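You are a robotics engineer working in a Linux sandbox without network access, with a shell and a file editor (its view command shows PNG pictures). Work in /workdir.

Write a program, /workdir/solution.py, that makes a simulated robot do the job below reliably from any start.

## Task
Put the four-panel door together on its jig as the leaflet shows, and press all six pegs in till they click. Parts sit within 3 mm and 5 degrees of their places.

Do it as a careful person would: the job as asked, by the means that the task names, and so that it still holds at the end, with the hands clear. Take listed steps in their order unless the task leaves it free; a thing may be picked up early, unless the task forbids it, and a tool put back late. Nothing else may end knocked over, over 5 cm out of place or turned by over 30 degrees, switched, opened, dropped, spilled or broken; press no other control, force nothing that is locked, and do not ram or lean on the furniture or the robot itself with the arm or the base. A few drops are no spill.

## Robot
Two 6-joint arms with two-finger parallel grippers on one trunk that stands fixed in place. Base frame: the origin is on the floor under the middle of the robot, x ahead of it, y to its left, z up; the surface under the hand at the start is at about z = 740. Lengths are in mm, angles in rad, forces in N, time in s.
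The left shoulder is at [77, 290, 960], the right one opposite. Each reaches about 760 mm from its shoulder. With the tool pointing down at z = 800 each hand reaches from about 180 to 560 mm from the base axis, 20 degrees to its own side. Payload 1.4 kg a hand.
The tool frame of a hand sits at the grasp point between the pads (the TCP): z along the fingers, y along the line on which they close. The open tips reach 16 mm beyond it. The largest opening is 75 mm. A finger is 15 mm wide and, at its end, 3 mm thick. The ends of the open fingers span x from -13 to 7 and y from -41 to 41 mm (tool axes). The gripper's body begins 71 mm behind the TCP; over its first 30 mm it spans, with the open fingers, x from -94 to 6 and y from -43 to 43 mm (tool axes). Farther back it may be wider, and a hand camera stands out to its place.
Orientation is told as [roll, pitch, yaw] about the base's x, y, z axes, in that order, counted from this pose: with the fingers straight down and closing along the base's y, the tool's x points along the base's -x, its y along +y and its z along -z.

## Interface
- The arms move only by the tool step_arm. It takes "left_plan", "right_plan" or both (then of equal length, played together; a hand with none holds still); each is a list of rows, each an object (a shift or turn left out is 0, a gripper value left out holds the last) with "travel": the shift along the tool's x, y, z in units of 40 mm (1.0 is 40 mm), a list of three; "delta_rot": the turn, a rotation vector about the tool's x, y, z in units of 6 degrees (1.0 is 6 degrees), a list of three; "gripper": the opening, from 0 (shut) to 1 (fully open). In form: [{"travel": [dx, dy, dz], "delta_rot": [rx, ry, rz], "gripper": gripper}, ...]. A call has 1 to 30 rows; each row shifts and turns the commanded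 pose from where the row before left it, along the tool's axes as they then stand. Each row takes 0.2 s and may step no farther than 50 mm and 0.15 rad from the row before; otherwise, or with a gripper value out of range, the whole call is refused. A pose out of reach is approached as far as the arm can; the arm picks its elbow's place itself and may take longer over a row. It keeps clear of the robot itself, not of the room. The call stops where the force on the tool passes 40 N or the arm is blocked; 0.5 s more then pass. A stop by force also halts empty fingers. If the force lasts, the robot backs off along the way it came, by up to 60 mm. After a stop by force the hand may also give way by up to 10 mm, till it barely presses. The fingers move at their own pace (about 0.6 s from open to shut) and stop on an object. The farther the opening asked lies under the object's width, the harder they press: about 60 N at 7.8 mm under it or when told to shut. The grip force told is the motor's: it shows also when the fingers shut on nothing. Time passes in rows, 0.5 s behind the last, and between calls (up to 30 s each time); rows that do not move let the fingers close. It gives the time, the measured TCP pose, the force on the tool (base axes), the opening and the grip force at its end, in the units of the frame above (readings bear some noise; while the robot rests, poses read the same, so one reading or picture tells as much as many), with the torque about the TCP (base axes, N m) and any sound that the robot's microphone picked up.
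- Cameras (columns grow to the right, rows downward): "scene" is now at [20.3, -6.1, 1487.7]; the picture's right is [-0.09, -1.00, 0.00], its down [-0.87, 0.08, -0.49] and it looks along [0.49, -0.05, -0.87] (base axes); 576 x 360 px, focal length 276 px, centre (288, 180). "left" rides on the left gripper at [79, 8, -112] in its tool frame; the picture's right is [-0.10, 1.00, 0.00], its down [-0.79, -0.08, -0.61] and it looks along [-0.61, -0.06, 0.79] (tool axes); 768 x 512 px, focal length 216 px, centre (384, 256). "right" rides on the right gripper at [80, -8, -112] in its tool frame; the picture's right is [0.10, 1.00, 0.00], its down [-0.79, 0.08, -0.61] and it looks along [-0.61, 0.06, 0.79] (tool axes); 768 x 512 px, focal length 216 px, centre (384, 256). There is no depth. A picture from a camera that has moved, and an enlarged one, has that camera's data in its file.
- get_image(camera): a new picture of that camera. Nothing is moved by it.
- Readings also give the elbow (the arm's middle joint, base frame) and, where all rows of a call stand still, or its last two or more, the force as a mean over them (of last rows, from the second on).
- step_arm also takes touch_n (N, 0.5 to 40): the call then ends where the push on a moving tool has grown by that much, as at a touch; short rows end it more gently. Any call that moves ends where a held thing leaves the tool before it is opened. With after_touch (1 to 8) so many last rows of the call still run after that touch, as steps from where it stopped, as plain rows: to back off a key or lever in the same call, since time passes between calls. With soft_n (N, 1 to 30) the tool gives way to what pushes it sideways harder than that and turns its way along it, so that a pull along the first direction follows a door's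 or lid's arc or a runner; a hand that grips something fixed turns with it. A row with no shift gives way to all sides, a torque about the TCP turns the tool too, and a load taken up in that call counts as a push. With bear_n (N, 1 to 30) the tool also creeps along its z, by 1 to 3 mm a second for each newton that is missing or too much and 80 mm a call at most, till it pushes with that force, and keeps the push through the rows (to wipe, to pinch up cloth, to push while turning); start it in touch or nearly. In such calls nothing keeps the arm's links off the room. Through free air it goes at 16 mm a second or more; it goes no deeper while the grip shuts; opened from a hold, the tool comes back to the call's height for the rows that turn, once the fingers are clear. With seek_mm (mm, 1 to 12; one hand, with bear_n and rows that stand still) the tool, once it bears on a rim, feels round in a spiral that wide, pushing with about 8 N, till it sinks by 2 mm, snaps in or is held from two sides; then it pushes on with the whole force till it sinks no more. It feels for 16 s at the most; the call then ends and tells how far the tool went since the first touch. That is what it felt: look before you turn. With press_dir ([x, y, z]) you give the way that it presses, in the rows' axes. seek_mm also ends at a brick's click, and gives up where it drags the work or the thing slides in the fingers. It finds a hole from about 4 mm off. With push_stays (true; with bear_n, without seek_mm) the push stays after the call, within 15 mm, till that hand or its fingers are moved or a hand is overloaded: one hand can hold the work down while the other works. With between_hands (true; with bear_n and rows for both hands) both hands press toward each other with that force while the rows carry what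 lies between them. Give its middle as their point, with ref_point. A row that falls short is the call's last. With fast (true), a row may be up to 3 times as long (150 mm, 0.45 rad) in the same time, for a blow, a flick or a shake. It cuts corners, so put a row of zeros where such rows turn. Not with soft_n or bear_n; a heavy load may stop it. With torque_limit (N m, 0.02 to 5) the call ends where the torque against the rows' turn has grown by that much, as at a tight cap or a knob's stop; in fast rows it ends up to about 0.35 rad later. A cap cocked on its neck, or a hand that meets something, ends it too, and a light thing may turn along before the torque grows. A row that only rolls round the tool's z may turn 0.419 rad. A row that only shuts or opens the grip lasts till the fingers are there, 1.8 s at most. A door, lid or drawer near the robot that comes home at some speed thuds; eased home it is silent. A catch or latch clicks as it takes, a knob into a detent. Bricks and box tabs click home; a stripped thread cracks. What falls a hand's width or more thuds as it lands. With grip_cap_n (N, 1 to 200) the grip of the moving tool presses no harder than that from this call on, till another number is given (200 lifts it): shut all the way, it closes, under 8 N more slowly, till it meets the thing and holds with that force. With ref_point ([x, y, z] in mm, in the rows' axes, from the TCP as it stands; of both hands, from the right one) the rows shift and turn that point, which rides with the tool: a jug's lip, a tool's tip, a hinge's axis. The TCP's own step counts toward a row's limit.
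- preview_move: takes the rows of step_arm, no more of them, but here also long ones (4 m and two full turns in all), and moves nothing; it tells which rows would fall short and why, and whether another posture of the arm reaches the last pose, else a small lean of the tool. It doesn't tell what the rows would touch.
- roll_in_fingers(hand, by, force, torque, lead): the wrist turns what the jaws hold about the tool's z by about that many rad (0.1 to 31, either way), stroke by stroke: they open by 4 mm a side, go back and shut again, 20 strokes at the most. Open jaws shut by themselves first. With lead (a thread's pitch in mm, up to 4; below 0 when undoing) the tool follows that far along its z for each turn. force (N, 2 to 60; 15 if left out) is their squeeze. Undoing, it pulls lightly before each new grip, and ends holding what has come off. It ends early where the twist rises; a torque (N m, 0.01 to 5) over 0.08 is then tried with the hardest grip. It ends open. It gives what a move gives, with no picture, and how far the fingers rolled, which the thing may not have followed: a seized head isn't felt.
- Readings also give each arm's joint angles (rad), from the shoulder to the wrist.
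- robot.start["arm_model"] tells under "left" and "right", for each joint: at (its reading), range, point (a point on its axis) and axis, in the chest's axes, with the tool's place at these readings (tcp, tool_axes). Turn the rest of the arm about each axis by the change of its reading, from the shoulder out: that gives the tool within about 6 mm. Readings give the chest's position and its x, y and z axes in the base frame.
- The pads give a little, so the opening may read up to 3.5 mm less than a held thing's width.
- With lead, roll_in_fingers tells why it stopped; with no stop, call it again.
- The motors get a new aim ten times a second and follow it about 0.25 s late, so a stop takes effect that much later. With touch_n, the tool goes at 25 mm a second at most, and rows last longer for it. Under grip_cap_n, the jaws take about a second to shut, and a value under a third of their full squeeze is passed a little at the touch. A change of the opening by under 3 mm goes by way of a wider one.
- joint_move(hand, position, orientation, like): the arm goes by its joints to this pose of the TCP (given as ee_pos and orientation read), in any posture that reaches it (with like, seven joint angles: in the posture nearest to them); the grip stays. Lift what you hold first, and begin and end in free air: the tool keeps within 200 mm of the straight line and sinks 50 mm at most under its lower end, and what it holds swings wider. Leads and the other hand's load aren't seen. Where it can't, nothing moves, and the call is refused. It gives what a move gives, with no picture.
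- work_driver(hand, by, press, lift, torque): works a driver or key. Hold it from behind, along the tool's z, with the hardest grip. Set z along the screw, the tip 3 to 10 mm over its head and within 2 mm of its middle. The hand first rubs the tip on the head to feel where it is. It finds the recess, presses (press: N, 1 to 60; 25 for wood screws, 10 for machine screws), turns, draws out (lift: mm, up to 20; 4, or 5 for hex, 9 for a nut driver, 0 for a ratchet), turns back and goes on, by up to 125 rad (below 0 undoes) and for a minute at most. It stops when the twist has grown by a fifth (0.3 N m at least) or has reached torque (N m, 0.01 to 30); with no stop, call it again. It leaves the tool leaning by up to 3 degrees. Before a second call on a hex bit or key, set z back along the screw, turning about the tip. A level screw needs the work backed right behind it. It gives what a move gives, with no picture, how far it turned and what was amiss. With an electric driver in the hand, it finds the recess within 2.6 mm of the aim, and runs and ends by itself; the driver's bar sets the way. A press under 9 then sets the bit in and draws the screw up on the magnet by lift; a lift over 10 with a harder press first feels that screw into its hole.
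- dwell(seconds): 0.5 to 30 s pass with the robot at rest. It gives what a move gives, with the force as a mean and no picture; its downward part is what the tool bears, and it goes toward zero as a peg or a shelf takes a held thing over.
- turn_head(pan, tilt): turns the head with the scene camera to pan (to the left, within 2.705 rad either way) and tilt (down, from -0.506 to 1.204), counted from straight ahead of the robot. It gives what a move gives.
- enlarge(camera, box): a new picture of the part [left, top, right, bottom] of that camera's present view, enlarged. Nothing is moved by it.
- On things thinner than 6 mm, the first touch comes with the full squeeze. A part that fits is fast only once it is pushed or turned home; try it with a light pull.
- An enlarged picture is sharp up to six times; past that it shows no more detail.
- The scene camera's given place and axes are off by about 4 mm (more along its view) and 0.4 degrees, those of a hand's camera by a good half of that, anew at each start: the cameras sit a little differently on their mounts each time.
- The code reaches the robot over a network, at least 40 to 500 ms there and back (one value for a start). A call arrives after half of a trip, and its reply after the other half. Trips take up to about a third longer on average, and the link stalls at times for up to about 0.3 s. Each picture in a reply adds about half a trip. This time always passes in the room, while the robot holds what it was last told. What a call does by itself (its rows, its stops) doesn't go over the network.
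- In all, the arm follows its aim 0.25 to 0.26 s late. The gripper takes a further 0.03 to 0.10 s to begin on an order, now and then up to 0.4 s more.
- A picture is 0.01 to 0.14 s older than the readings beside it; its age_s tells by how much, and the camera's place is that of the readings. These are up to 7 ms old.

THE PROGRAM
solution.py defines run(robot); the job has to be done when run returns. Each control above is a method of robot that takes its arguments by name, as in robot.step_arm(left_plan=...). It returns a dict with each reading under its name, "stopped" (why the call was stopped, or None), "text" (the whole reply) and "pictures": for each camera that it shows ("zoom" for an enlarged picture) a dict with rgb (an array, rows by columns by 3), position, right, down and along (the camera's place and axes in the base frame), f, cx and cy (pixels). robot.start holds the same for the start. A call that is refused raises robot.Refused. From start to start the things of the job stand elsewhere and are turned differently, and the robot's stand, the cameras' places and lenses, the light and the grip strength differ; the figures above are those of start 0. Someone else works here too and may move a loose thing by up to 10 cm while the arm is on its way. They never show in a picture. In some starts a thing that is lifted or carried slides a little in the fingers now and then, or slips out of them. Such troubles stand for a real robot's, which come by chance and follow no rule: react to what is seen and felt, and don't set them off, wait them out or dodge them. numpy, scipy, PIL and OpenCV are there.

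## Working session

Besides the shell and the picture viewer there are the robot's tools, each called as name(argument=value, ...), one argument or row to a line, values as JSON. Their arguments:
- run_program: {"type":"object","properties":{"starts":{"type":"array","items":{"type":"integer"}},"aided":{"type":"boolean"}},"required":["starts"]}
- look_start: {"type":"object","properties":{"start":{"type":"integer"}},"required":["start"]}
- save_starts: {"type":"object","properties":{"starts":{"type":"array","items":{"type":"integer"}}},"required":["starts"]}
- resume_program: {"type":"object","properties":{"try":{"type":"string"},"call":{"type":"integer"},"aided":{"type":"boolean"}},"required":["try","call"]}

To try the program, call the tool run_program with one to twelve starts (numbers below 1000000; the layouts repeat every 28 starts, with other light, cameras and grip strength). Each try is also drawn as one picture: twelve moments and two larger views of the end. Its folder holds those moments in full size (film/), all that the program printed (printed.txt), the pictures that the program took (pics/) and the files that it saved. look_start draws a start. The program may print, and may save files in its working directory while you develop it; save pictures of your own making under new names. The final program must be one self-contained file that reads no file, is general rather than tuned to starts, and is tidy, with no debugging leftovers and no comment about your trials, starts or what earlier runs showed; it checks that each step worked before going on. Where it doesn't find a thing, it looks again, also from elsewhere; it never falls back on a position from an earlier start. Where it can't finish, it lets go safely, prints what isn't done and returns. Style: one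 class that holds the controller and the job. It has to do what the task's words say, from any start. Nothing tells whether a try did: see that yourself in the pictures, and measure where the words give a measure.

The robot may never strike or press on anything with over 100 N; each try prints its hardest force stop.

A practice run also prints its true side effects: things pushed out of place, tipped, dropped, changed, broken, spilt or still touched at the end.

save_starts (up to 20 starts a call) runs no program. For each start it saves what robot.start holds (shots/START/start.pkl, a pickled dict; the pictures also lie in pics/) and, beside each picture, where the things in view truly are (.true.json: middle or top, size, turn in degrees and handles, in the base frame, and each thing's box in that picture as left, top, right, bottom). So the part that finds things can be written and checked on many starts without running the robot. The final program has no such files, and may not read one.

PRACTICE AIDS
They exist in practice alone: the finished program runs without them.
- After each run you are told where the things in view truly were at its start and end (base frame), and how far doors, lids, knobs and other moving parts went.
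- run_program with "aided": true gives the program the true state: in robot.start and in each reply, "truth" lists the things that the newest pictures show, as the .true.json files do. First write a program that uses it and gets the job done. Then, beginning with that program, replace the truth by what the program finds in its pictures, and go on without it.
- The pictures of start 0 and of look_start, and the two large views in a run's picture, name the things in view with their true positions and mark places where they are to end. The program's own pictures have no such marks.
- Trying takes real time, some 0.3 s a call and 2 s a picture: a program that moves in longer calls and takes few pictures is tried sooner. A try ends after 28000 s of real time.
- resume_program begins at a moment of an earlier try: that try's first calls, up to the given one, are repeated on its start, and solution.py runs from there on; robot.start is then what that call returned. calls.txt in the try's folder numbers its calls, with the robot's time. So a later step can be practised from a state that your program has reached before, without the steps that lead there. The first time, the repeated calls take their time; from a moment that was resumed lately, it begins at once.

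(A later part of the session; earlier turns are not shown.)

```bash
cd /workdir; cat src/70_handle.py
```

```text
    # ---------------------------------------------------------------- handling parts

    def use(self, arm):
        """Clear the way for an arm."""
        for other in self.arms.values():
            if other is not arm and not other.parked:
                self.park(other)

    def loose(self, kind):
        return [t for t in self.things if t.kind == kind and not t.placed]

    def sight(self, arm, part, **options):
        """Look at a part that has to be in view."""
        tool = self.look(arm, [part], **options)
        if tool is None or not self.seen(part):
            raise Setback("the %s isn't where it was" % part.kind)
        return tool

    def approach(self, arm, part, place, opening, heights):
        """Come down toward a TCP pose given in a part's axes, looking at the part from each height."""
        planned = part.pose
        self.use(arm)
        self.travel(arm, self.above(arm, part.pose @ place, heights[0]), grip=opening)
        self.sight(arm, part)
        self.glide(arm, self.above(arm, part.pose @ place, heights[1]))
        tool = self.sight(arm, part)
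        if np.linalg.norm(twist(planned, part.pose) * LEVER) > 14:
            raise Setback("the %s lies differently" % part.kind)
        return tool

    def pick(self, arm, part, grasp):
        """Grip a part and measure how it sits in the fingers."""
        width = GRASPS[part.kind].width
        self.approach(arm, part, grasp, width + SPARE_OPENING, (65, 22))
        self.glide(arm, part.pose @ grasp, stride=10)
        self.settle(arm, part.pose @ grasp, 1.5, 3)
        self.set_grip(arm, 0, grip_cap_n=GRASPS[part.kind].force)
        if not -4.5 < arm.width - width < 2.5:
            raise Setback("the fingers missed the %s" % part.kind)
        self.look(arm, [part])
        arm.held, part.rides, arm.grasp, arm.origin = part, True, inv(self.tool(arm)) @ part.pose, part.pose

    def let_go(self, arm, level, spare):
        """Open the fingers from a part that rests at this height, and rise."""
        part, tool = arm.held, self.tool(arm)
        T = tool @ arm.grasp
        self.set_grip(arm, arm.width + spare)
        part.pose, part.rides, arm.held = flat(*T[:2, 3], level, yaw_of(T)), False, None
        self.glide(arm, self.above(arm, tool, 30), stride=10, free=False)

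    def put_down(self, arm, spot):
        part = arm.held
        self.use(arm)
        self.travel(arm, self.above(arm, spot @ inv(arm.grasp), 25))
        self.look(arm)
        self.glide(arm, moved(spot, [0, 0, -2]) @ inv(arm.grasp), stride=8, free=False)
        self.let_go(arm, spot[2, 3], SPARE_OPENING)
        self.look(arm, [part])

    def lay_open(self, part):
        """Move a part to where it can be seen from all sides."""
        cost = self.grasp_costs(part, [part.pose])
        side, way = np.unravel_index(cost.argmin(), cost.shape)
        arm = self.arms[HANDS[side]]
        self.pick(arm, part, GRASPS[part.kind].poses[way])
        self.release(arm)

    def bring(self, kind, uses):
        """Pick up a part, by way of the table if need be. Returns the arm and the place that the part is for.

        uses tells for a part what each arm and grasp costs at each place.
        """
        for _ in range(9):
            costs = [(self.grasp_costs(part, [part.pose]).min(), part) for part in self.loose(kind)]
            handy = [part for cost, part in sorted(costs, key=lambda pair: pair[0]) if np.isfinite(cost)]
            far = [part for cost, part in costs if not np.isfinite(cost)]
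            if kind == "rail" and handy and handy[0].groove is None:
                if not self.inspect(handy[0]):
                    self.lay_open(handy[0])
                continue
            routes = (self.route(part, uses(part)) for part in handy)
            route = next((route for route in routes if np.isfinite(route.cost)), None)
            if route is None and not far:
                raise Setback("no fitting %s can be found and gripped" % kind)
            if route is None:
                self.fetch(min(far, key=lambda part: part.pose[0, 3]))
                continue
            self.trace("route", route.slot, route.cost, route.arm.name, route.part.pose[:2, 3], route.grasp[:3, 3], route.grasp[:3, 2],
                       route.spot is not None and (route.spot[:2, 3], yaw_of(route.spot)))
            arm, part = route.arm, route.part
            self.pick(arm, part, route.grasp)
            if route.spot is None:
                arm.grasp, arm.origin = [arm.grasp, arm.origin] @ flat(0, 0, 0, route.turn)
                part.groove = part.groove and part.groove * round(np.cos(route.turn))
                return arm, route.slot
            self.put_down(arm, route.spot)
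        raise Setback("the %s can't be gripped the right way" % kind)

    def held_at(self, arm, lead, x, y, yaw, z, force):
        """The TCP's goal for a point lead of the held part to be at (x, y) on the jig and bear on it; yaw in degrees."""
        T = self.jig.pose @ flat(x, y, BOARD + z, np.radians(yaw))
        return self.bearing(arm, T @ inv(arm.grasp @ flat(*lead)), self.jig.pose[:3, :2] @ force, apply(T, (0, 0, THICK / 2)))

    def on_jig(self, part, point=(0, 0, 0)):
        return apply(inv(self.jig.pose) @ part.pose, point)

    def rails(self):
        """The rails on the jig, from right to left."""
        return sorted((t for t in self.things if t.kind == "rail" and t.placed), key=lambda t: self.on_jig(t)[1])

    def stile(self):
        return next(t for t in self.things if t.kind == "stile")

    def enter_rail(self, arm, slot):
        """Put one corner of the tenon into the mortise, bring it to that side, then straighten and push."""
        part, (_, home, y) = arm.held, slot

        def goal(x, aside, yaw=0, z=-1, force=(0, 0)):
            return self.held_at(arm, (RAIL_END, 0), x, y + aside, yaw, z, force)

        self.travel(arm, goal(-24, 3, 8, 28))
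        self.look(arm)
        for low, force in ((-1.5, .7), (-1, 1.5), (-3, 2), (0, 3), (-5, 3)):
            self.glide(arm, goal(-22, 3, 8, 7))
            self.look(arm)
            self.glide(arm, goal(-17, 3, 8, low - 3.5), goal(8, 3, 8, low, (force, 0)), stride=4, free=False)
            self.glide(arm, goal(8, 2, 8, low, (force, 0)), goal(8, -6, 8, low, (force, -2 * force)),
                       goal(12, -5, 2, low, (force, -force)), goal(18, -3, force=(force, 0)), goal(27, 0, force=(force, 0)),
                       stride=4, free=False)
            for push in (3, 5, None):
                self.look(arm, learn=False)
                self.trace("rail", part, force, push)
                short = home - self.on_jig(part)[0]
                if not (push and 1.5 < short < 13):
                    break
                self.glide(arm, goal(24, 0, force=(push, 0)), stride=4, free=False)
            if short < 8:
                self.glide(arm, goal(22 - max(short, 0), 0, -np.sign(y)), stride=3, free=False)
                self.let_go(arm, TABLE_Z + BOARD, 12)
                return
            self.glide(arm, goal(-15, 0, 0, 0), stride=6, free=False)
        raise Setback("the rail's tenon doesn't go in")

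    def enter_between_rails(self, arm, slot):
        """Lead a panel or muntin in between the rails' tenons, outer corner first, and on into the grooves."""
        part, side = arm.held, int(np.sign(slot[2]))
        lead, rails = 27.3 if part.kind == "panel" else 4.6, [self.rails()[k] for k in (1, 1 + side)]

        def goal(x, y, yaw=0, z=0, force=0):
            return self.held_at(arm, (lead, 0), x, y, -side * yaw, z, (force, 0))

        self.travel(arm, goal(-146, slot[2], 6, 28))
        self.look(arm, rails)
        for low, force in ((0, 0), (-2, .7), (0, 1.5), (-4, 2)):
            self.glide(arm, goal(-145, slot[2], 6, 7))
            self.look(arm, rails)
            inner, outer = (self.on_jig(rail, (-RAIL_END, 0, 0)) for rail in rails)
            play = side * (outer[1] - inner[1]) - 2 * (TENON_SIDE + TONGUE_SIDE)
            first = outer[1] - side * (TENON_SIDE + TONGUE_SIDE + max(3, play / 2))
            middle = inner[1] + side * (TENON_SIDE + TONGUE_SIDE + max(2, play / 2))
            x = max(inner[0], outer[0])
            self.trace("play", inner, outer, play)
            self.glide(arm, goal(x - 11, first, 6, low - 1.5), stride=5, free=False)
            self.glide(arm, goal(x + 1, first, 6, low), goal(x + 1, middle + side, 6, low), goal(x + 10, middle, 0, low - 1.5),
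                       goal(-84, (2 * middle + slot[2]) / 3, 0, low - 1.5, force), stride=3, free=False)
            self.look(arm, rails, learn=False)
            self.trace("entered", part, *rails)
            if self.on_jig(part, (lead, 0, 0))[0] > -98:
                self.let_go(arm, TABLE_Z + BOARD, 8)
                return
            self.glide(arm, goal(-143, middle, 0, 0), stride=6, free=False)
        raise Setback("the %s doesn't go in between the rails" % part.kind)

    def enter_stile(self, arm, slot):
        """Tap the stile aslant onto the three tenons, one after the other. Each that is in follows it sideways."""
        part, rails = arm.held, self.rails()
        side = 1 if inv(arm.grasp)[1, 3] > 0 else -1
        taps = {k: iter(enumerate(TAPS)) for k in (-side, 0, side)}
        slants, drift = {-side: (4, 4), 0: (4, 3.2), side: (2.6, 0)}, 0

        def tenon(k):
            return self.on_jig(rails[k + 1], (-RAIL_END, 0, 0))

        def mortise(k):
            return self.on_jig(part, (17, k * RAIL_PITCH, 0)) - tenon(k)

        def goal(k, depth, aside, slant, z=-.5, force=(0, 0)):
            return self.held_at(arm, (17, k * RAIL_PITCH), *tenon(k)[:2] + (depth, aside), side * slant, z, force)

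        self.travel(arm, goal(-side, -8, 0, 4, 25))
        self.look(arm, rails)
        self.glide(arm, goal(-side, -6, 0, 4, 6))
        self.look(arm, rails)
        self.glide(arm, goal(-side, -6, 0, 4, -1.5), stride=5, free=False)
        while (k := next((k for k in taps if mortise(k)[0] < 8.3), None)) is not None:
            count, (aside, sweep) = next(taps[k], (None, (0, 0)))
            if count is None:
                raise Setback("the stile doesn't go onto the tenons")
            (slant, last), y, sweep = slants[k], aside + drift, side * sweep
            self.glide(arm, goal(k, min(mortise(k)[0], 3), y - sweep, slant, force=(-.6, 0)), goal(k, 9, y - sweep, slant),
                       goal(k, 9, y + sweep, slant, force=(.5, sweep / 3)),
                       goal(k, 11.5, y + sweep / 2, last, force=(min(1.5 + count / 2, 5), 0)), stride=2.5, free=False)
            self.look(arm, rails, learn=False)
            self.trace("tapped", k, count, aside, sweep, round(drift, 1), mortise(k), part, [round(tenon(j)[1], 1) for j in (-1, 0, 1)])
            drift -= 0 if sweep else np.clip(.7 * (mortise(k)[1] - aside), -3, 3)
        self.glide(arm, goal(0, 11, -tenon(0)[1], 0), stride=2.5, free=False)
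        self.look(arm, learn=False)
        self.let_go(arm, TABLE_Z + BOARD, 6)

    def vantages(self, x, y):
        """Bring a hand's camera over a point of the jig, in one way after the other."""
        ways = [(arm, self.jig.pose @ grasp_pose(x, y, yaw, tilt, 70), abs(yaw) + 2 * abs(tilt - .2) + 3 * arm.parked)
                for arm in self.arms.values() for yaw in (0, -.5, .5) for tilt in (.2, .4, .6)]
        ways.sort(key=lambda way: way[2] + .15 / np.clip(self.room(*way[:2]), 1e-3, .3))
        for arm, goal, _ in ways[:3]:
            self.use(arm)
            self.travel(arm, goal, grip=75)
            yield arm
        raise Setback("the door can't be made out")

    def overlook(self, targets, x=-95, y=0):
        """Look at things on the jig from above a point of it; from elsewhere too if they don't show."""
        for arm in self.vantages(x, y):
            if self.look(arm, targets) is not None and all(self.seen(t) for t in targets):
                return

    def seek(self, arm, part, guesses):
        """Look for a part on the jig at one pose after the other. Returns whether it was found."""
        before = part.pose
        for part.pose in guesses:
            if self.look(arm, [part] + self.rails()) is not None and self.seen(part):
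                return True
        part.pose = before
        return False

    def push(self, start, end, targets, missing=None):
        """Move the shut fingertips over the board from start to end, both on the jig, and lift them again.

        With missing, a function that tells how far the work has yet to go, they creep on till it is there.
        """
        start, end = np.array(start, float), np.array(end, float)
        ahead = unit(end - start)
        ways = [(arm, np.arctan2(ahead[1], ahead[0]) + turn, tilt) for arm in self.arms.values()
                for turn in (np.pi / 2, -np.pi / 2) for tilt in np.arange(-.3, .65, .1)]

        def tips(way, at, z=0):
            T = grasp_pose(0, 0, *way[1:], 4 + z)
            return self.jig.pose @ moved(T, np.r_[at - apply(T, (0, 0, 12))[:2], BOARD])

        def cost(way):
            room = self.room(way[0], np.array([tips(way, start), tips(way, end)])).min()
            gap = self.clearance(tips(way, start)[None], 0)[0]
            return .15 / np.clip(room, 1e-3, .3) + 4 / np.clip(gap, .1, 6) + 4 * (way[2] - .2) ** 2 + 2 * way[0].parked

        way = min(ways, key=cost)
        arm = way[0]
        self.trace("push", arm.name, way[1:], cost(way))
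        self.use(arm)
        self.travel(arm, tips(way, start, 22), grip=0)
        self.look(arm, targets)
        self.glide(arm, tips(way, start), stride=10)
        self.glide(arm, tips(way, end), stride=4, free=False)
        for _ in range(10 if missing else 0):
            self.look(arm, targets, learn=False)
            self.trace("creep", end, missing(), *targets)
            if missing() < .4 or not all(self.seen(t) for t in targets):
                break
            end = end + ahead * np.clip(.7 * missing(), .8, 1.5)
            self.glide(arm, tips(way, end), free=False)
        self.glide(arm, tips(way, end - 12 * ahead), tips(way, end - 12 * ahead, 35), stride=10, free=False)
        return arm

    def seat(self, part):
        """Push a part along the jig till it sits in its place."""
        _, home, y = part.placed
        rear = SHAPES[part.kind].corners[:, 0].max() + 3
        spots = (-90, 90) if part.kind == "stile" else (0,)
        for extra in (8, 12, 16, 22, None):
            backs = [self.on_jig(part, (0, spot, 0)) for spot in spots]
            short = [home - back[0] for back in backs]
            if max(short) < (1 if part.kind in ("stile", "rail") else 2):
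                return
            if extra is None:
                raise Setback("the %s doesn't go home" % part.kind)
            x, aside, _ = backs[np.argmax(short)] if min(short) < 1 else self.on_jig(part)
            pusher = self.push((x - rear - 8, aside), (home - rear + extra, aside), [part])
            way = twist(part.pose, self.jig.pose @ flat(home, y, BOARD))
            guesses = [moved(part.pose, way * share) for share in np.linspace(1, 0, int(max(short) / 15) + 2)]
            any(self.seek(arm, part, guesses) for arm in itertools.chain([pusher], self.vantages(home, y)))
            self.trace("pushed", part, *self.rails())

    def close_rails(self):
        """Push the end rails in against the panels, so that the three tenons stand as the stile's mortises do."""
        rails = self.rails()
        self.overlook(rails)
        for side in (1, -1):
            rail = rails[1 + side]
            splay = side * (self.on_jig(rail, (-RAIL_END, 0, 0)) - self.on_jig(rails[1], (-RAIL_END, 0, 0)))[1] - RAIL_PITCH
            self.trace("splay", side, splay, *rails)
            if splay > 1.5:
                self.push((-98, self.on_jig(rail, (-42, 0, 0))[1] + side * 28), (-98, side * (RAIL_PITCH + 16.6)), [rail])
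                self.overlook(rails)

    def square(self, within):
        """Push the loose stile along itself till the door is square within so many mm."""
        stile = self.stile()
        for _ in range(4):
            self.overlook([stile], -110)
            x, y, _ = self.on_jig(stile)
            self.trace("square", stile)
            if abs(y) < within:
                return
            side = np.sign(y)
            self.push((x, y + side * 141), (x, y + side * 133), [stile], lambda: side * self.on_jig(stile)[1])
        if abs(y) > 2:
            raise Setback("the door stays out of square")
```

```bash
cd /workdir; cat src/20_vision.py src/30_kin.py src/50_look.py
```

```text
    # ---------------------------------------------------------------- fitting pictures

    @staticmethod
    def camera_pose(picture):
        T = np.eye(4)
        T[:3, :3] = Rotation.from_matrix(
            np.stack([picture[k] for k in ("right", "down", "along")], 1)).as_matrix()
        T[:3, 3] = picture["position"]
        return T

    @staticmethod
    def project(picture, camera, points):
        p = (np.asarray(points, float) - camera[:3, 3]) @ camera[:3, :3]
        return p[..., :2] / np.maximum(p[..., 2:], 1) * picture["f"] + (picture["cx"], picture["cy"])

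    @staticmethod
    def rays(picture, camera, pixels):
        d = (np.asarray(pixels, float) - (picture["cx"], picture["cy"])) / picture["f"]
        return np.concatenate([d, np.ones_like(d[..., :1])], -1) @ camera[:3, :3].T

    @staticmethod
    def sample(image, pixels):
        """Image values at pixel positions of any array shape."""
        at = (np.asarray(pixels) - .5).astype(np.float32).reshape(-1, 2)
        grid = np.resize(at, (len(at) // 1024 + 1, 1024, 2))
        out = cv2.remap(image, grid, None, cv2.INTER_LINEAR, borderMode=cv2.BORDER_REPLICATE)
        return out.reshape(-1, *image.shape[2:])[:len(at)].reshape(*np.shape(pixels)[:-1], *image.shape[2:])

    @staticmethod
    def chroma(rgb):
        log = np.log(np.maximum(rgb, 0) + 2)
        return np.stack([log[..., 0] - log[..., 1], log[..., 2] - log[..., 1], log[..., 1]], -1)

    @staticmethod
    def mismatch(colour, material):
        """Squared distance of a chroma from a material's."""
        return (((colour[..., :2] - COLOUR[material, :2]) / SPREAD[material]) ** 2).sum(-1)

    def colour_cast(self, rgb):
        """Channel gains that bring the table, the largest greenish area, to its own colour."""
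        colour = self.chroma(cv2.blur(rgb, (5, 5)).astype(np.float32))[::3, ::3].reshape(-1, 3)
        colour = colour[(colour[:, 2] > 4.0) & (colour[:, 2] < 5.45)]
        green = colour[(colour[:, 0] + .6 * colour[:, 1] < -.09) & (colour[:, 0] < .06)]
        a, b = np.median(green[:, :2], 0) - COLOUR[TABLE, :2] if len(green) > 100 else (0, 0)
        return np.exp([-a, 0, -b]).astype(np.float32)

    @staticmethod
    def cast(origin, directions, things):
        """Depth, material, face normal and owner of what each ray meets first."""
        with np.errstate(divide="ignore", invalid="ignore"):
            depth = np.where(directions[:, 2] < 0, (TABLE_Z - origin[2]) / directions[:, 2], 1e5)
            material, owner = np.full(len(depth), TABLE), np.full(len(depth), -1)
            normal = np.tile([0., 0, 1], (len(depth), 1))
            along = unit(directions)
            for index, thing in enumerate(things):
                form = SHAPES[thing.kind]
                corners = apply(thing.pose, form.corners) - origin
                middle = corners.mean(0)
                size = ((corners - middle) ** 2).sum(1).max()
                near = np.flatnonzero(middle @ middle - (along @ middle) ** 2 < size)
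                for plane, stuff in zip(form.planes @ inv(thing.pose), form.materials):
                    rate = directions[near] @ plane[:, :3].T
                    t = -(plane[:, :3] @ origin + plane[:, 3]) / rate
                    entries = np.where(rate < 0, t, -np.inf)
                    enter, leave = entries.max(1), np.where(rate >= 0, t, np.inf).min(1)
                    hit = (enter < leave) & (enter > 0) & (enter < depth[near])
                    at = near[hit]
                    depth[at], material[at], owner[at] = enter[hit], stuff, index
                    normal[at] = unit(plane[entries[hit].argmax(1), :3])
        return depth, material, normal, owner

    @staticmethod
    def peg_outline(peg, eye):
        """Points and directions along both sides of a peg and round its ends."""
        axis, rows = peg.pose[:3, 2], []
        sides = [(h, a) for h in np.arange(4, PEG_LENGTH - 3, 1.3) for a in (0, np.pi)]
        ends = [(h, sign * a) for h, sign in ((PEG_ROUND, -1), (PEG_LENGTH - PEG_ROUND, 1)) for a in np.linspace(.5, 2.64, 11)]
        for height, angle in sides + ends:
            view = unit(peg.pose[:3, 3] + axis * height - eye)
            side = unit(np.cross(axis, view))
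            out = side * np.cos(angle) + np.cross(view, side) * np.sin(angle)
            rim = unit(out - axis * (out @ axis)) * (PEG_RADIUS - PEG_ROUND) + out * PEG_ROUND
            rows.append(np.r_[peg.pose[:3, 3] + axis * height + rim, np.cross(view, out)])
        return np.array(rows)

    def expected_edges(self, picture, camera, things, tracked):
        """The edge points of the tracked things that should show, and what lies on either side."""
        eye, rows = camera[:3, 3], []
        for index, thing in enumerate(things):
            if not any(thing is t for t in tracked):
                continue
            form, R = SHAPES[thing.kind], thing.pose[:3, :3]
            if thing.kind == "peg":
                outline = self.peg_outline(thing, eye)
                rows.append(np.c_[outline, np.tile([index, PEG], (len(outline), 1))])
                continue
            view = apply(inv(thing.pose), eye) - form.edges[:, :3]
            facing = ((view * form.edges[:, 6:9]).sum(1) > 0) | ((view * form.edges[:, 9:]).sum(1) > 0)
            for part, inner in ((form.edges[facing], -1), (form.rims, HOLE)):
                rows.append(np.c_[apply(thing.pose, part[:, :3]), part[:, 3:6] @ R.T,
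                                  np.tile([index, inner], (len(part), 1))])
        rows = np.vstack(rows)
        pixel = self.project(picture, camera, rows[:, :3])
        depth = (rows[:, :3] - eye) @ camera[:3, 2]
        size = np.array(picture["rgb"].shape[1::-1])
        keep = (depth > 30) & (pixel > 5).all(1) & (pixel < size - 5).all(1)
        rows, pixel, depth = rows[keep], pixel[keep], depth[keep]
        point, owner, inner = rows[:, :3], rows[:, 6].astype(int), rows[:, 7].astype(int)
        along = self.project(picture, camera, point + .1 * rows[:, 3:6]) - pixel
        across = unit(along)[:, ::-1] * (1, -1)
        step = (.5 * picture["f"] / depth)[:, None] * across
        hits = [self.cast(eye, self.rays(picture, camera, pixel + s * step), things) for s in (-1, 1)]
        (d0, m0, n0, o0), (d1, m1, n1, o1) = hits
        own0, own1 = (o0 == owner) & (abs(d0 - depth) < 4), (o1 == owner) & (abs(d1 - depth) < 4)
        shows = (own0 | own1) & (np.minimum(d0, d1) > depth - 3)
        shows = np.where(inner == PEG, np.minimum(d0, d1) > depth - 4.5, shows)
        m0, m1 = np.where(inner == PEG, PEG, m0), np.where(inner == HOLE, HOLE, m1)
        m0, m1 = np.where(inner == HOLE, WOOD, m0), np.where((inner == HOLE) & ~own0, WOOD, m1)
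        slope = n1[:, 2] - n0[:, 2]
        keep = shows & (m0 != GRIPPER) & (m1 != GRIPPER) & ((m0 != m1) | (abs(slope) > .5))
        keep &= (np.linalg.norm(along, axis=1) * depth / picture["f"] > .03) & (np.maximum(d0, d1) < 3e3)
        keep &= (m0 != m1) | (m0 == WOOD) | (m0 == ORANGE) | (m0 == RACK)
        step_up = COLOUR[m1, 2] - COLOUR[m0, 2] + .45 * slope
        return SimpleNamespace(point=point[keep], pixel=pixel[keep], across=across[keep], owner=owner[keep],
                               before=m0[keep], after=m1[keep], step=step_up[keep])

    def match_edges(self, picture, edges, reach):
        """Offset of each expected edge along its normal, and the trust in it."""
        pitch = max(1.0, reach / 10)
        image = cv2.GaussianBlur(picture["image"], (0, 0), .7 * pitch)
        offsets = np.arange(-round(reach / pitch) - 4, round(reach / pitch) + 5) * pitch
        line = edges.pixel[:, None] + offsets[None, :, None] * edges.across[:, None]
        aside = edges.across[:, None, ::-1] * (1, -1) * 1.3 * pitch
        profile = sum(self.sample(image, line + k * aside) for k in (-1, 0, 1)) / 3
        opponent = profile @ np.array([[.33, 2.5, 0], [.34, -2.5, -1.5], [.33, 0, 1.5]], np.float32)
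        slope = np.linalg.norm(opponent[:, 4:-2] - opponent[:, 2:-4], axis=-1)
        left, peak, right = slope[:, :-2], slope[:, 1:-1], slope[:, 2:]
        before = self.chroma(profile[:, :-8] + profile[:, 1:-7] + profile[:, 2:-6])
        after = self.chroma(profile[:, 6:-2] + profile[:, 7:-1] + profile[:, 8:])
        crease = (edges.before == edges.after)[:, None]
        rise = after[..., 2] - before[..., 2]
        cost = self.mismatch(before, edges.before[:, None]) + self.mismatch(after, edges.after[:, None])
        shade = ((rise - edges.step[:, None]) / .35) ** 2
        cost += 20 * (crease & (rise * np.sign(edges.step[:, None]) < .07))
        contrast = peak / (profile[:, 4:-4].mean(-1) + 15)
        score = 2 * np.log(contrast + 1e-3) - (cost + shade) / 2 - 1.5 * (offsets[4:-4] / reach) ** 2
        score[(peak < left) | (peak < right)] = -1e3
        best = np.arange(len(score)), score.argmax(1)
        bend = np.minimum(left[best] + right[best] - 2 * peak[best], -1e-3)
        offset = offsets[4:-4][best[1]] + pitch * np.clip((left[best] - right[best]) / (2 * bend), -.5, .5)
        trust = np.clip(contrast[best] / .15 - .25, 0, 1) * np.clip((16 - cost[best] - np.minimum(shade[best], 4)) / 8, 0, 1)
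        return offset, trust * (score[best] > -100) * np.where(crease[:, 0], .5, 1)

    def likeness(self, picture, blur):
        """One map for each material: how much each pixel looks like it."""
        colour = self.chroma(cv2.GaussianBlur(picture["image"], (0, 0), 1.0))
        maps = np.stack([np.exp(-self.mismatch(colour, m) / 2 - ((colour[..., 2] - 4.9 - COLOUR[m, 2]) / .45) ** 2 / 2)
                         / SPREAD[m].prod() for m in range(len(COLOUR))], -1)
        maps[..., HOLE] = 0
        maps[..., WOOD] += maps[..., FENCE]
        maps[..., FENCE] = 0
        maps /= maps.sum(-1, keepdims=True) + .5
        maps[..., FENCE] = maps[..., WOOD]
        return cv2.GaussianBlur(maps.astype(np.float32), (0, 0), blur)

    def aim_roughly(self, picture, camera, things, tracked, pivot, span):
        """Turn the camera about the pivot, up to span rad, till the outlines fall into place."""
        edges = self.expected_edges(picture, camera, things, tracked)
        pick = np.flatnonzero((edges.before != edges.after) & (edges.after != HOLE))
        if len(pick) < 20:
            return camera
        pick = pick[::len(pick) // 300 + 1]
        point, across = edges.point[pick], edges.across[pick]
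        for width, blur in ((span, 2.5), (span / 4, 1.5)):
            maps = self.likeness(picture, blur)
            height, length = maps.shape[:2]
            steps = np.linspace(-width, width, 15)
            turns = np.array(list(itertools.product(steps, steps, steps[1::2])))
            local = np.einsum("kji,nj->kni", Rotation.from_rotvec(turns).as_matrix(), point - pivot) + pivot
            pixel, score = self.project(picture, camera, local), 0
            for side, own, other in ((-1, edges.before, edges.after), (1, edges.after, edges.before)):
                at = np.clip(pixel + side * 1.6 * blur * across, 0, (length - 1, height - 1)).astype(int)
                score += (maps[at[..., 1], at[..., 0], own[pick]] - maps[at[..., 1], at[..., 0], other[pick]]).mean(1)
            best = turns[np.argmax(score - .03 * ((turns / span) ** 2).sum(1))]
            camera = pose(pivot, best) @ pose(-pivot) @ camera
        return camera

    def fit(self, pictures, camera, doubt, things, tracked, reaches=(12, 6, 3, 2)):
        """Refine the camera and the tracked things; each gets the share of its edges that was found.

        doubt is a square root of the camera's covariance (mm and rad, base axes). A thing's own doubt
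        is in its own axes, or None where it is known. Things that ride on the hand follow the camera.
        """
        free = [t for t in tracked if t.doubt is not None]
        scale = block_diag(doubt, *[t.doubt for t in free])
        total, H = np.zeros(len(scale)), np.eye(len(scale))
        for reach in reaches:
            found = []
            for picture in pictures:
                edges = self.expected_edges(picture, camera, things, tracked)
                if len(edges.point):
                    span = reach * max(1, picture.get("zoom", 1) ** .7)
                    offset, edges.trust = self.match_edges(picture, edges, span)
                    edges.target = (edges.pixel * edges.across).sum(1) + offset
                    edges.local = np.array([apply(inv(t.pose), edges.point) for t in things])[
                        edges.owner, np.arange(len(offset))]
                    edges.picture, edges.noise = picture, span / reach * .5
                    found.append(edges)
            if not found:
                break
            for tight in (.7, .5, .35, .3):
                H, g = np.eye(len(scale)), -total
                for edges in found:
                    J, edges.error = self.edge_errors(edges, camera, things, free)
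                    weight = edges.trust / (1 + (edges.error / (2 * edges.noise * reach * tight)) ** 2) ** 2
                    J = J @ scale
                    H += J.T @ (J * weight[:, None]) / (2 * edges.noise) ** 2
                    g -= J.T @ (weight * edges.error) / (2 * edges.noise) ** 2
                step = np.linalg.solve(H, g)
                total, change = total + step, scale @ step
                shift = moved(camera, change[:6]) @ inv(camera)
                camera = shift @ camera
                for k, thing in enumerate(free, 1):
                    thing.pose = thing.pose @ pose(change[6 * k:6 * k + 3], change[6 * k + 3:6 * k + 6])
                for thing in things:
                    if thing.rides:
                        thing.pose = shift @ thing.pose
        spread = np.sqrt(np.diag(scale @ np.linalg.solve(H, scale.T)))
        for k, thing in enumerate(free, 1):
            thing.spread = spread[6 * k:6 * k + 6]
        for index, thing in enumerate(things):
            good = [((abs(e.error) < 2.5 * e.noise) & (e.trust > .2))[(e.owner == index) & (e.before != e.after)]
                    for e in found]
            thing.shown, thing.found = sum(len(k) for k in good), sum(int(k.sum()) for k in good)
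        return SimpleNamespace(camera=camera, spread=spread[:6], edges=found)

    def edge_errors(self, edges, camera, things, free):
        """Distances of the model's edge points from the picture's edges, and their derivatives."""
        poses = np.array([t.pose for t in things])[edges.owner]
        arm = np.einsum("nij,nj->ni", poses[:, :3, :3], edges.local) + poses[:, :3, 3] - camera[:3, 3]
        p = arm @ camera[:3, :3]
        lateral = (edges.across * p[:, :2]).sum(1) / p[:, 2]
        picture = edges.picture
        error = lateral * picture["f"] + edges.across @ (picture["cx"], picture["cy"]) - edges.target
        pull = (np.c_[edges.across, -lateral] * picture["f"] / p[:, 2:]) @ camera[:3, :3].T
        J = np.zeros((len(arm), 6 + 6 * len(free)))
        still = ~np.array([t.rides for t in things])[edges.owner]
        J[:, :6] = -np.c_[pull, np.cross(arm, pull)] * still[:, None]
        for k, thing in enumerate(free, 1):
            own = edges.owner == next(i for i, t in enumerate(things) if t is thing)
            push = pull[own] @ thing.pose[:3, :3]
            J[own, 6 * k:6 * k + 6] = np.c_[push, np.cross(edges.local[own], push)]
        return J, error

    # ---------------------------------------------------------------- arm geometry

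    @staticmethod
    def forward(arm, q):
        """TCP pose at joint angles q."""
        s = arm.side
        steps = (pose(arm.base, (0, 0, s * q[0])), pose((SHOULDER, 0, 0), (0, q[1], 0)),
                 pose((0, 0, UPPER_ARM), (0, q[2] - KINK, 0)), pose((0, 0, FOREARM), (0, q[3] + KINK, 0)),
                 pose((0, 0, WRIST_LINK), (s * (q[4] - np.pi / 2), 0, 0)), pose(turn=(0, 0, s * q[5])), pose(TOOL))
        return np.linalg.multi_dot(steps)

    def jacobian(self, arm, q):
        here = self.forward(arm, q)
        return np.array([twist(here, self.forward(arm, q + d)) for d in np.eye(6) * 1e-4]).T * 1e4

    @staticmethod
    def joints(arm, T, offset=0):
        """Joint angles for TCP poses, and how far (rad) they stay from the arm's limits."""
        s = arm.side
        wrist = T[..., :3, 3] - T[..., :3, :3] @ TOOL - arm.base
        azimuth = np.arctan2(wrist[..., 1], wrist[..., 0])
        c, n = np.cos(azimuth)[..., None], np.sin(azimuth)[..., None]
        ahead, aside, above = c * T[..., 0, :3] + n * T[..., 1, :3], c * T[..., 1, :3] - n * T[..., 0, :3], T[..., 2, :3]
        lean = np.arctan2(ahead[..., 2], above[..., 2]) % (2 * np.pi)
        across = np.cos(lean)[..., None] * ahead - np.sin(lean)[..., None] * above
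        out = np.hypot(wrist[..., 0], wrist[..., 1]) - SHOULDER - WRIST_LINK * np.sin(lean)
        up = wrist[..., 2] - WRIST_LINK * np.cos(lean)
        span = np.hypot(out, up)
        bend = np.arccos(np.clip((span ** 2 - UPPER_ARM ** 2 - FOREARM ** 2) / (2 * UPPER_ARM * FOREARM), -1, 1))
        lift = np.arctan2(out, up) - np.arctan2(FOREARM * np.sin(bend), UPPER_ARM + FOREARM * np.cos(bend))
        q = np.stack([s * azimuth, lift, bend + KINK, lean - lift - bend - KINK,
                      np.arccos(np.clip(s * aside[..., 2], -1, 1)), s * np.arctan2(-across[..., 1], across[..., 0])], -1)
        room = np.minimum(q - offset - arm.limits[:, 0], arm.limits[:, 1] - q + offset).min(-1)
        balls = np.einsum("...ij,mj->...mi", T[..., :3, :3], BALLS[:, :3]) + T[..., None, :3, 3]
        balls[..., 1] = abs(balls[..., 1])
        stand = (np.linalg.norm(np.maximum(balls - STAND, 0), axis=-1) - BALLS[:, 3]).min(-1) - 6
        return q, np.minimum(room, np.minimum(UPPER_ARM + FOREARM - span, stand) / 150)

    # ---------------------------------------------------------------- looking

    def picture(self, name, whole=None, camera=None, around=None, zoom=1):
        """A new picture, or an enlarged one of the part of a whole picture around a point."""
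        if whole is None:
            picture = dict(self.robot.get_image(camera=name)["pictures"][name])
        else:
            size = np.array(whole["rgb"].shape[1::-1])
            corner = np.clip(self.project(whole, camera, around) - size / zoom / 2, 0, size - size / zoom)
            reply = self.robot.enlarge(camera=name, box=np.r_[corner, corner + size / zoom].tolist())
            picture = dict(reply["pictures"]["zoom"], zoom=zoom)
        picture["image"] = picture["rgb"].astype(np.float32) * self.gains[name]
        return picture

    def eye_from_fingertips(self, arm):
        """Where the hand's camera sits on the tool, by how it sees the open fingertips; None if unclear."""
        picture = self.picture(arm.name, self.robot.start["pictures"][arm.name], arm.mount, (6, 0, 10), 4)
        ys, zs = np.arange(-11, 11, .15), np.arange(2, 30, .15)
        A, b = np.zeros((3, 3)), np.zeros(3)
        for side in (-1, 1):
            tip = np.array([6.2, side * (arm.width / 2 + 1.65), 15.3])
            grid = np.stack(np.broadcast_arrays(tip[0], tip[1] + ys[None], zs[:, None]), -1)
            patch = self.sample(picture["image"], self.project(picture, arm.mount, grid))
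            patch = cv2.GaussianBlur(patch, (0, 0), 1.5).mean(-1)
            ground, finger = np.median(patch[-20:]), np.percentile(patch[:20], 8)
            labels = cv2.connectedComponents((patch < (ground + finger) / 2).astype(np.uint8))[1]
            if finger > .8 * ground or not labels[0].any():
                return None
            rows, columns = np.nonzero(labels == np.bincount(labels[0][labels[0] > 0]).argmax())
            end = rows > rows.max() - 12
            if not 120 < end.sum() < 360 or rows.max() > len(zs) - 20:
                return None
            ray = unit((tip[0], tip[1] + ys[columns[end]].mean(), zs[np.sort(rows)[-8]]) - arm.mount[:3, 3])
            A += np.eye(3) - np.outer(ray, ray)
            b += tip - ray * (ray @ tip)
        eye = np.linalg.solve(A, b)
        return eye if np.linalg.norm(eye - arm.mount[:3, 3]) < 10 else None

    def calibrate(self, arm):
        """Place the hand's camera, from two views of the fingertips that agree."""
        eyes = []
        for k in range(8):
            self.travel(arm, pose((200 + 30 * (k % 2), -arm.side * (300 + 25 * k), 980)) @ DOWN, grip=75)
            eye = self.eye_from_fingertips(arm)
            if eye is not None:
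                alike = [other for other in eyes if np.linalg.norm(other - eye) < .8]
                eyes.append(eye)
                if alike:
                    eyes = [eye, alike[0]]
                    break
        self.trace("eyes", k, np.array(eyes).reshape(-1, 3) - arm.mount[:3, 3])
        if eyes:
            arm.mount[:3, 3] = np.median(eyes, 0)
        self.park(arm)

    @staticmethod
    def hand(arm, tool, rides=True):
        """The fingers and the gripper's body, which hide part of every view."""
        jaw = pose((0, arm.width / 2, 0))
        return [thing("finger", tool @ jaw, rides=rides), thing("palm", tool, rides=rides),
                thing("finger", tool @ np.diag([1.0, -1, 1, 1]) @ jaw, rides=rides)]

    @staticmethod
    def doubt_of(t):
        """How a thing that is looked for may have moved."""
        if t.kind == "peg":
            return PINCHED if t.rides else STANDS
        return HELD if t.rides else SWINGS if t.kind == "rail" and t.placed else TOUCHED

    def look(self, arm, targets=(), around=None, zoom=3, learn=True):
        """Locate the hand, what it holds and the things near it. Returns the TCP's pose, or None."""
        error, covariance = self.hand_error(arm, arm.read)
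        tool = moved(arm.read, error)
        lever = np.eye(6)
        lever[:3, 3:] = np.cross(tool[:3, :3] @ arm.mount[:3, 3], np.eye(3))
        doubt = lever @ np.linalg.cholesky(covariance + np.diag([1, 1, 1, .004, .004, .004]) ** 2)
        if arm.held:
            arm.held.pose = tool @ arm.grasp
        pictures = [self.picture(arm.name)]
        if around is not None:
            pictures.append(self.picture(arm.name, pictures[0], tool @ arm.mount, around, zoom))
        near = [t for t in self.things if np.linalg.norm(t.pose[:2, 3] - tool[:2, 3]) < (420 if t.doubt is None else 300)]
        before = [(t.pose, t.doubt) for t in near]
        rough = np.sqrt(covariance.diagonal()[3:].max())
        for span in (0, .05) if rough < .015 else (.14 if rough > .03 else .05,):
            camera = tool @ arm.mount
            for t, (T, own) in zip(near, before):
                sought = any(t is k for k in targets) or t.rides and t.kind != "peg"
                t.pose, t.doubt = T, self.doubt_of(t) if sought else None if t.rides else own
            scene = near + self.hand(arm, tool)
            if span:
                camera = self.aim_roughly(pictures[0], camera, scene, [t for t in near if not t.rides], tool[:3, 3], span)
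                for t in scene:
                    t.pose = camera @ inv(tool @ arm.mount) @ t.pose if t.rides else t.pose
            result = self.fit(pictures, camera, doubt * (2 if span else 1), scene, near,
                              (12, 8, 5, 3, 2) if span else (12, 6, 3, 2) if targets else (7, 4, 2))
            sure = [t for t in near if t.found > .38 * t.shown and not t.rides]
            worked = sum(t.found for t in sure) > max(40, .35 * sum(t.shown for t in near if not t.rides))
            if worked and all(self.seen(t) or t.shown < 20 for t in targets):
                break
        self.trace("look", arm, pictures, result, near, worked, twist(tool, result.camera @ inv(arm.mount)))
        for t, (T, own) in zip(near, before):
            wanted = t.rides or any(t is k for k in targets)
            wanted |= not t.placed and np.linalg.norm(T[:2, 3] - tool[:2, 3]) < 170
            t.pose, t.doubt = t.pose if worked and wanted and self.seen(t) else T, own
        if not worked:
            return None
        tool = result.camera @ inv(arm.mount)
        if arm.held:
            arm.grasp = inv(tool) @ arm.held.pose if self.seen(arm.held) else arm.grasp
            arm.held.pose = tool @ arm.grasp
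        if learn:
            arm.looks.append(self.error_basis(arm, arm.read, arm.travelled))
            arm.looks[-1].error = twist(arm.read, tool)
        return tool

    @staticmethod
    def seen(t):
        """Whether the last fit found a thing where it was looked for."""
        return t.found >= 10 and t.found > .5 * t.shown
```

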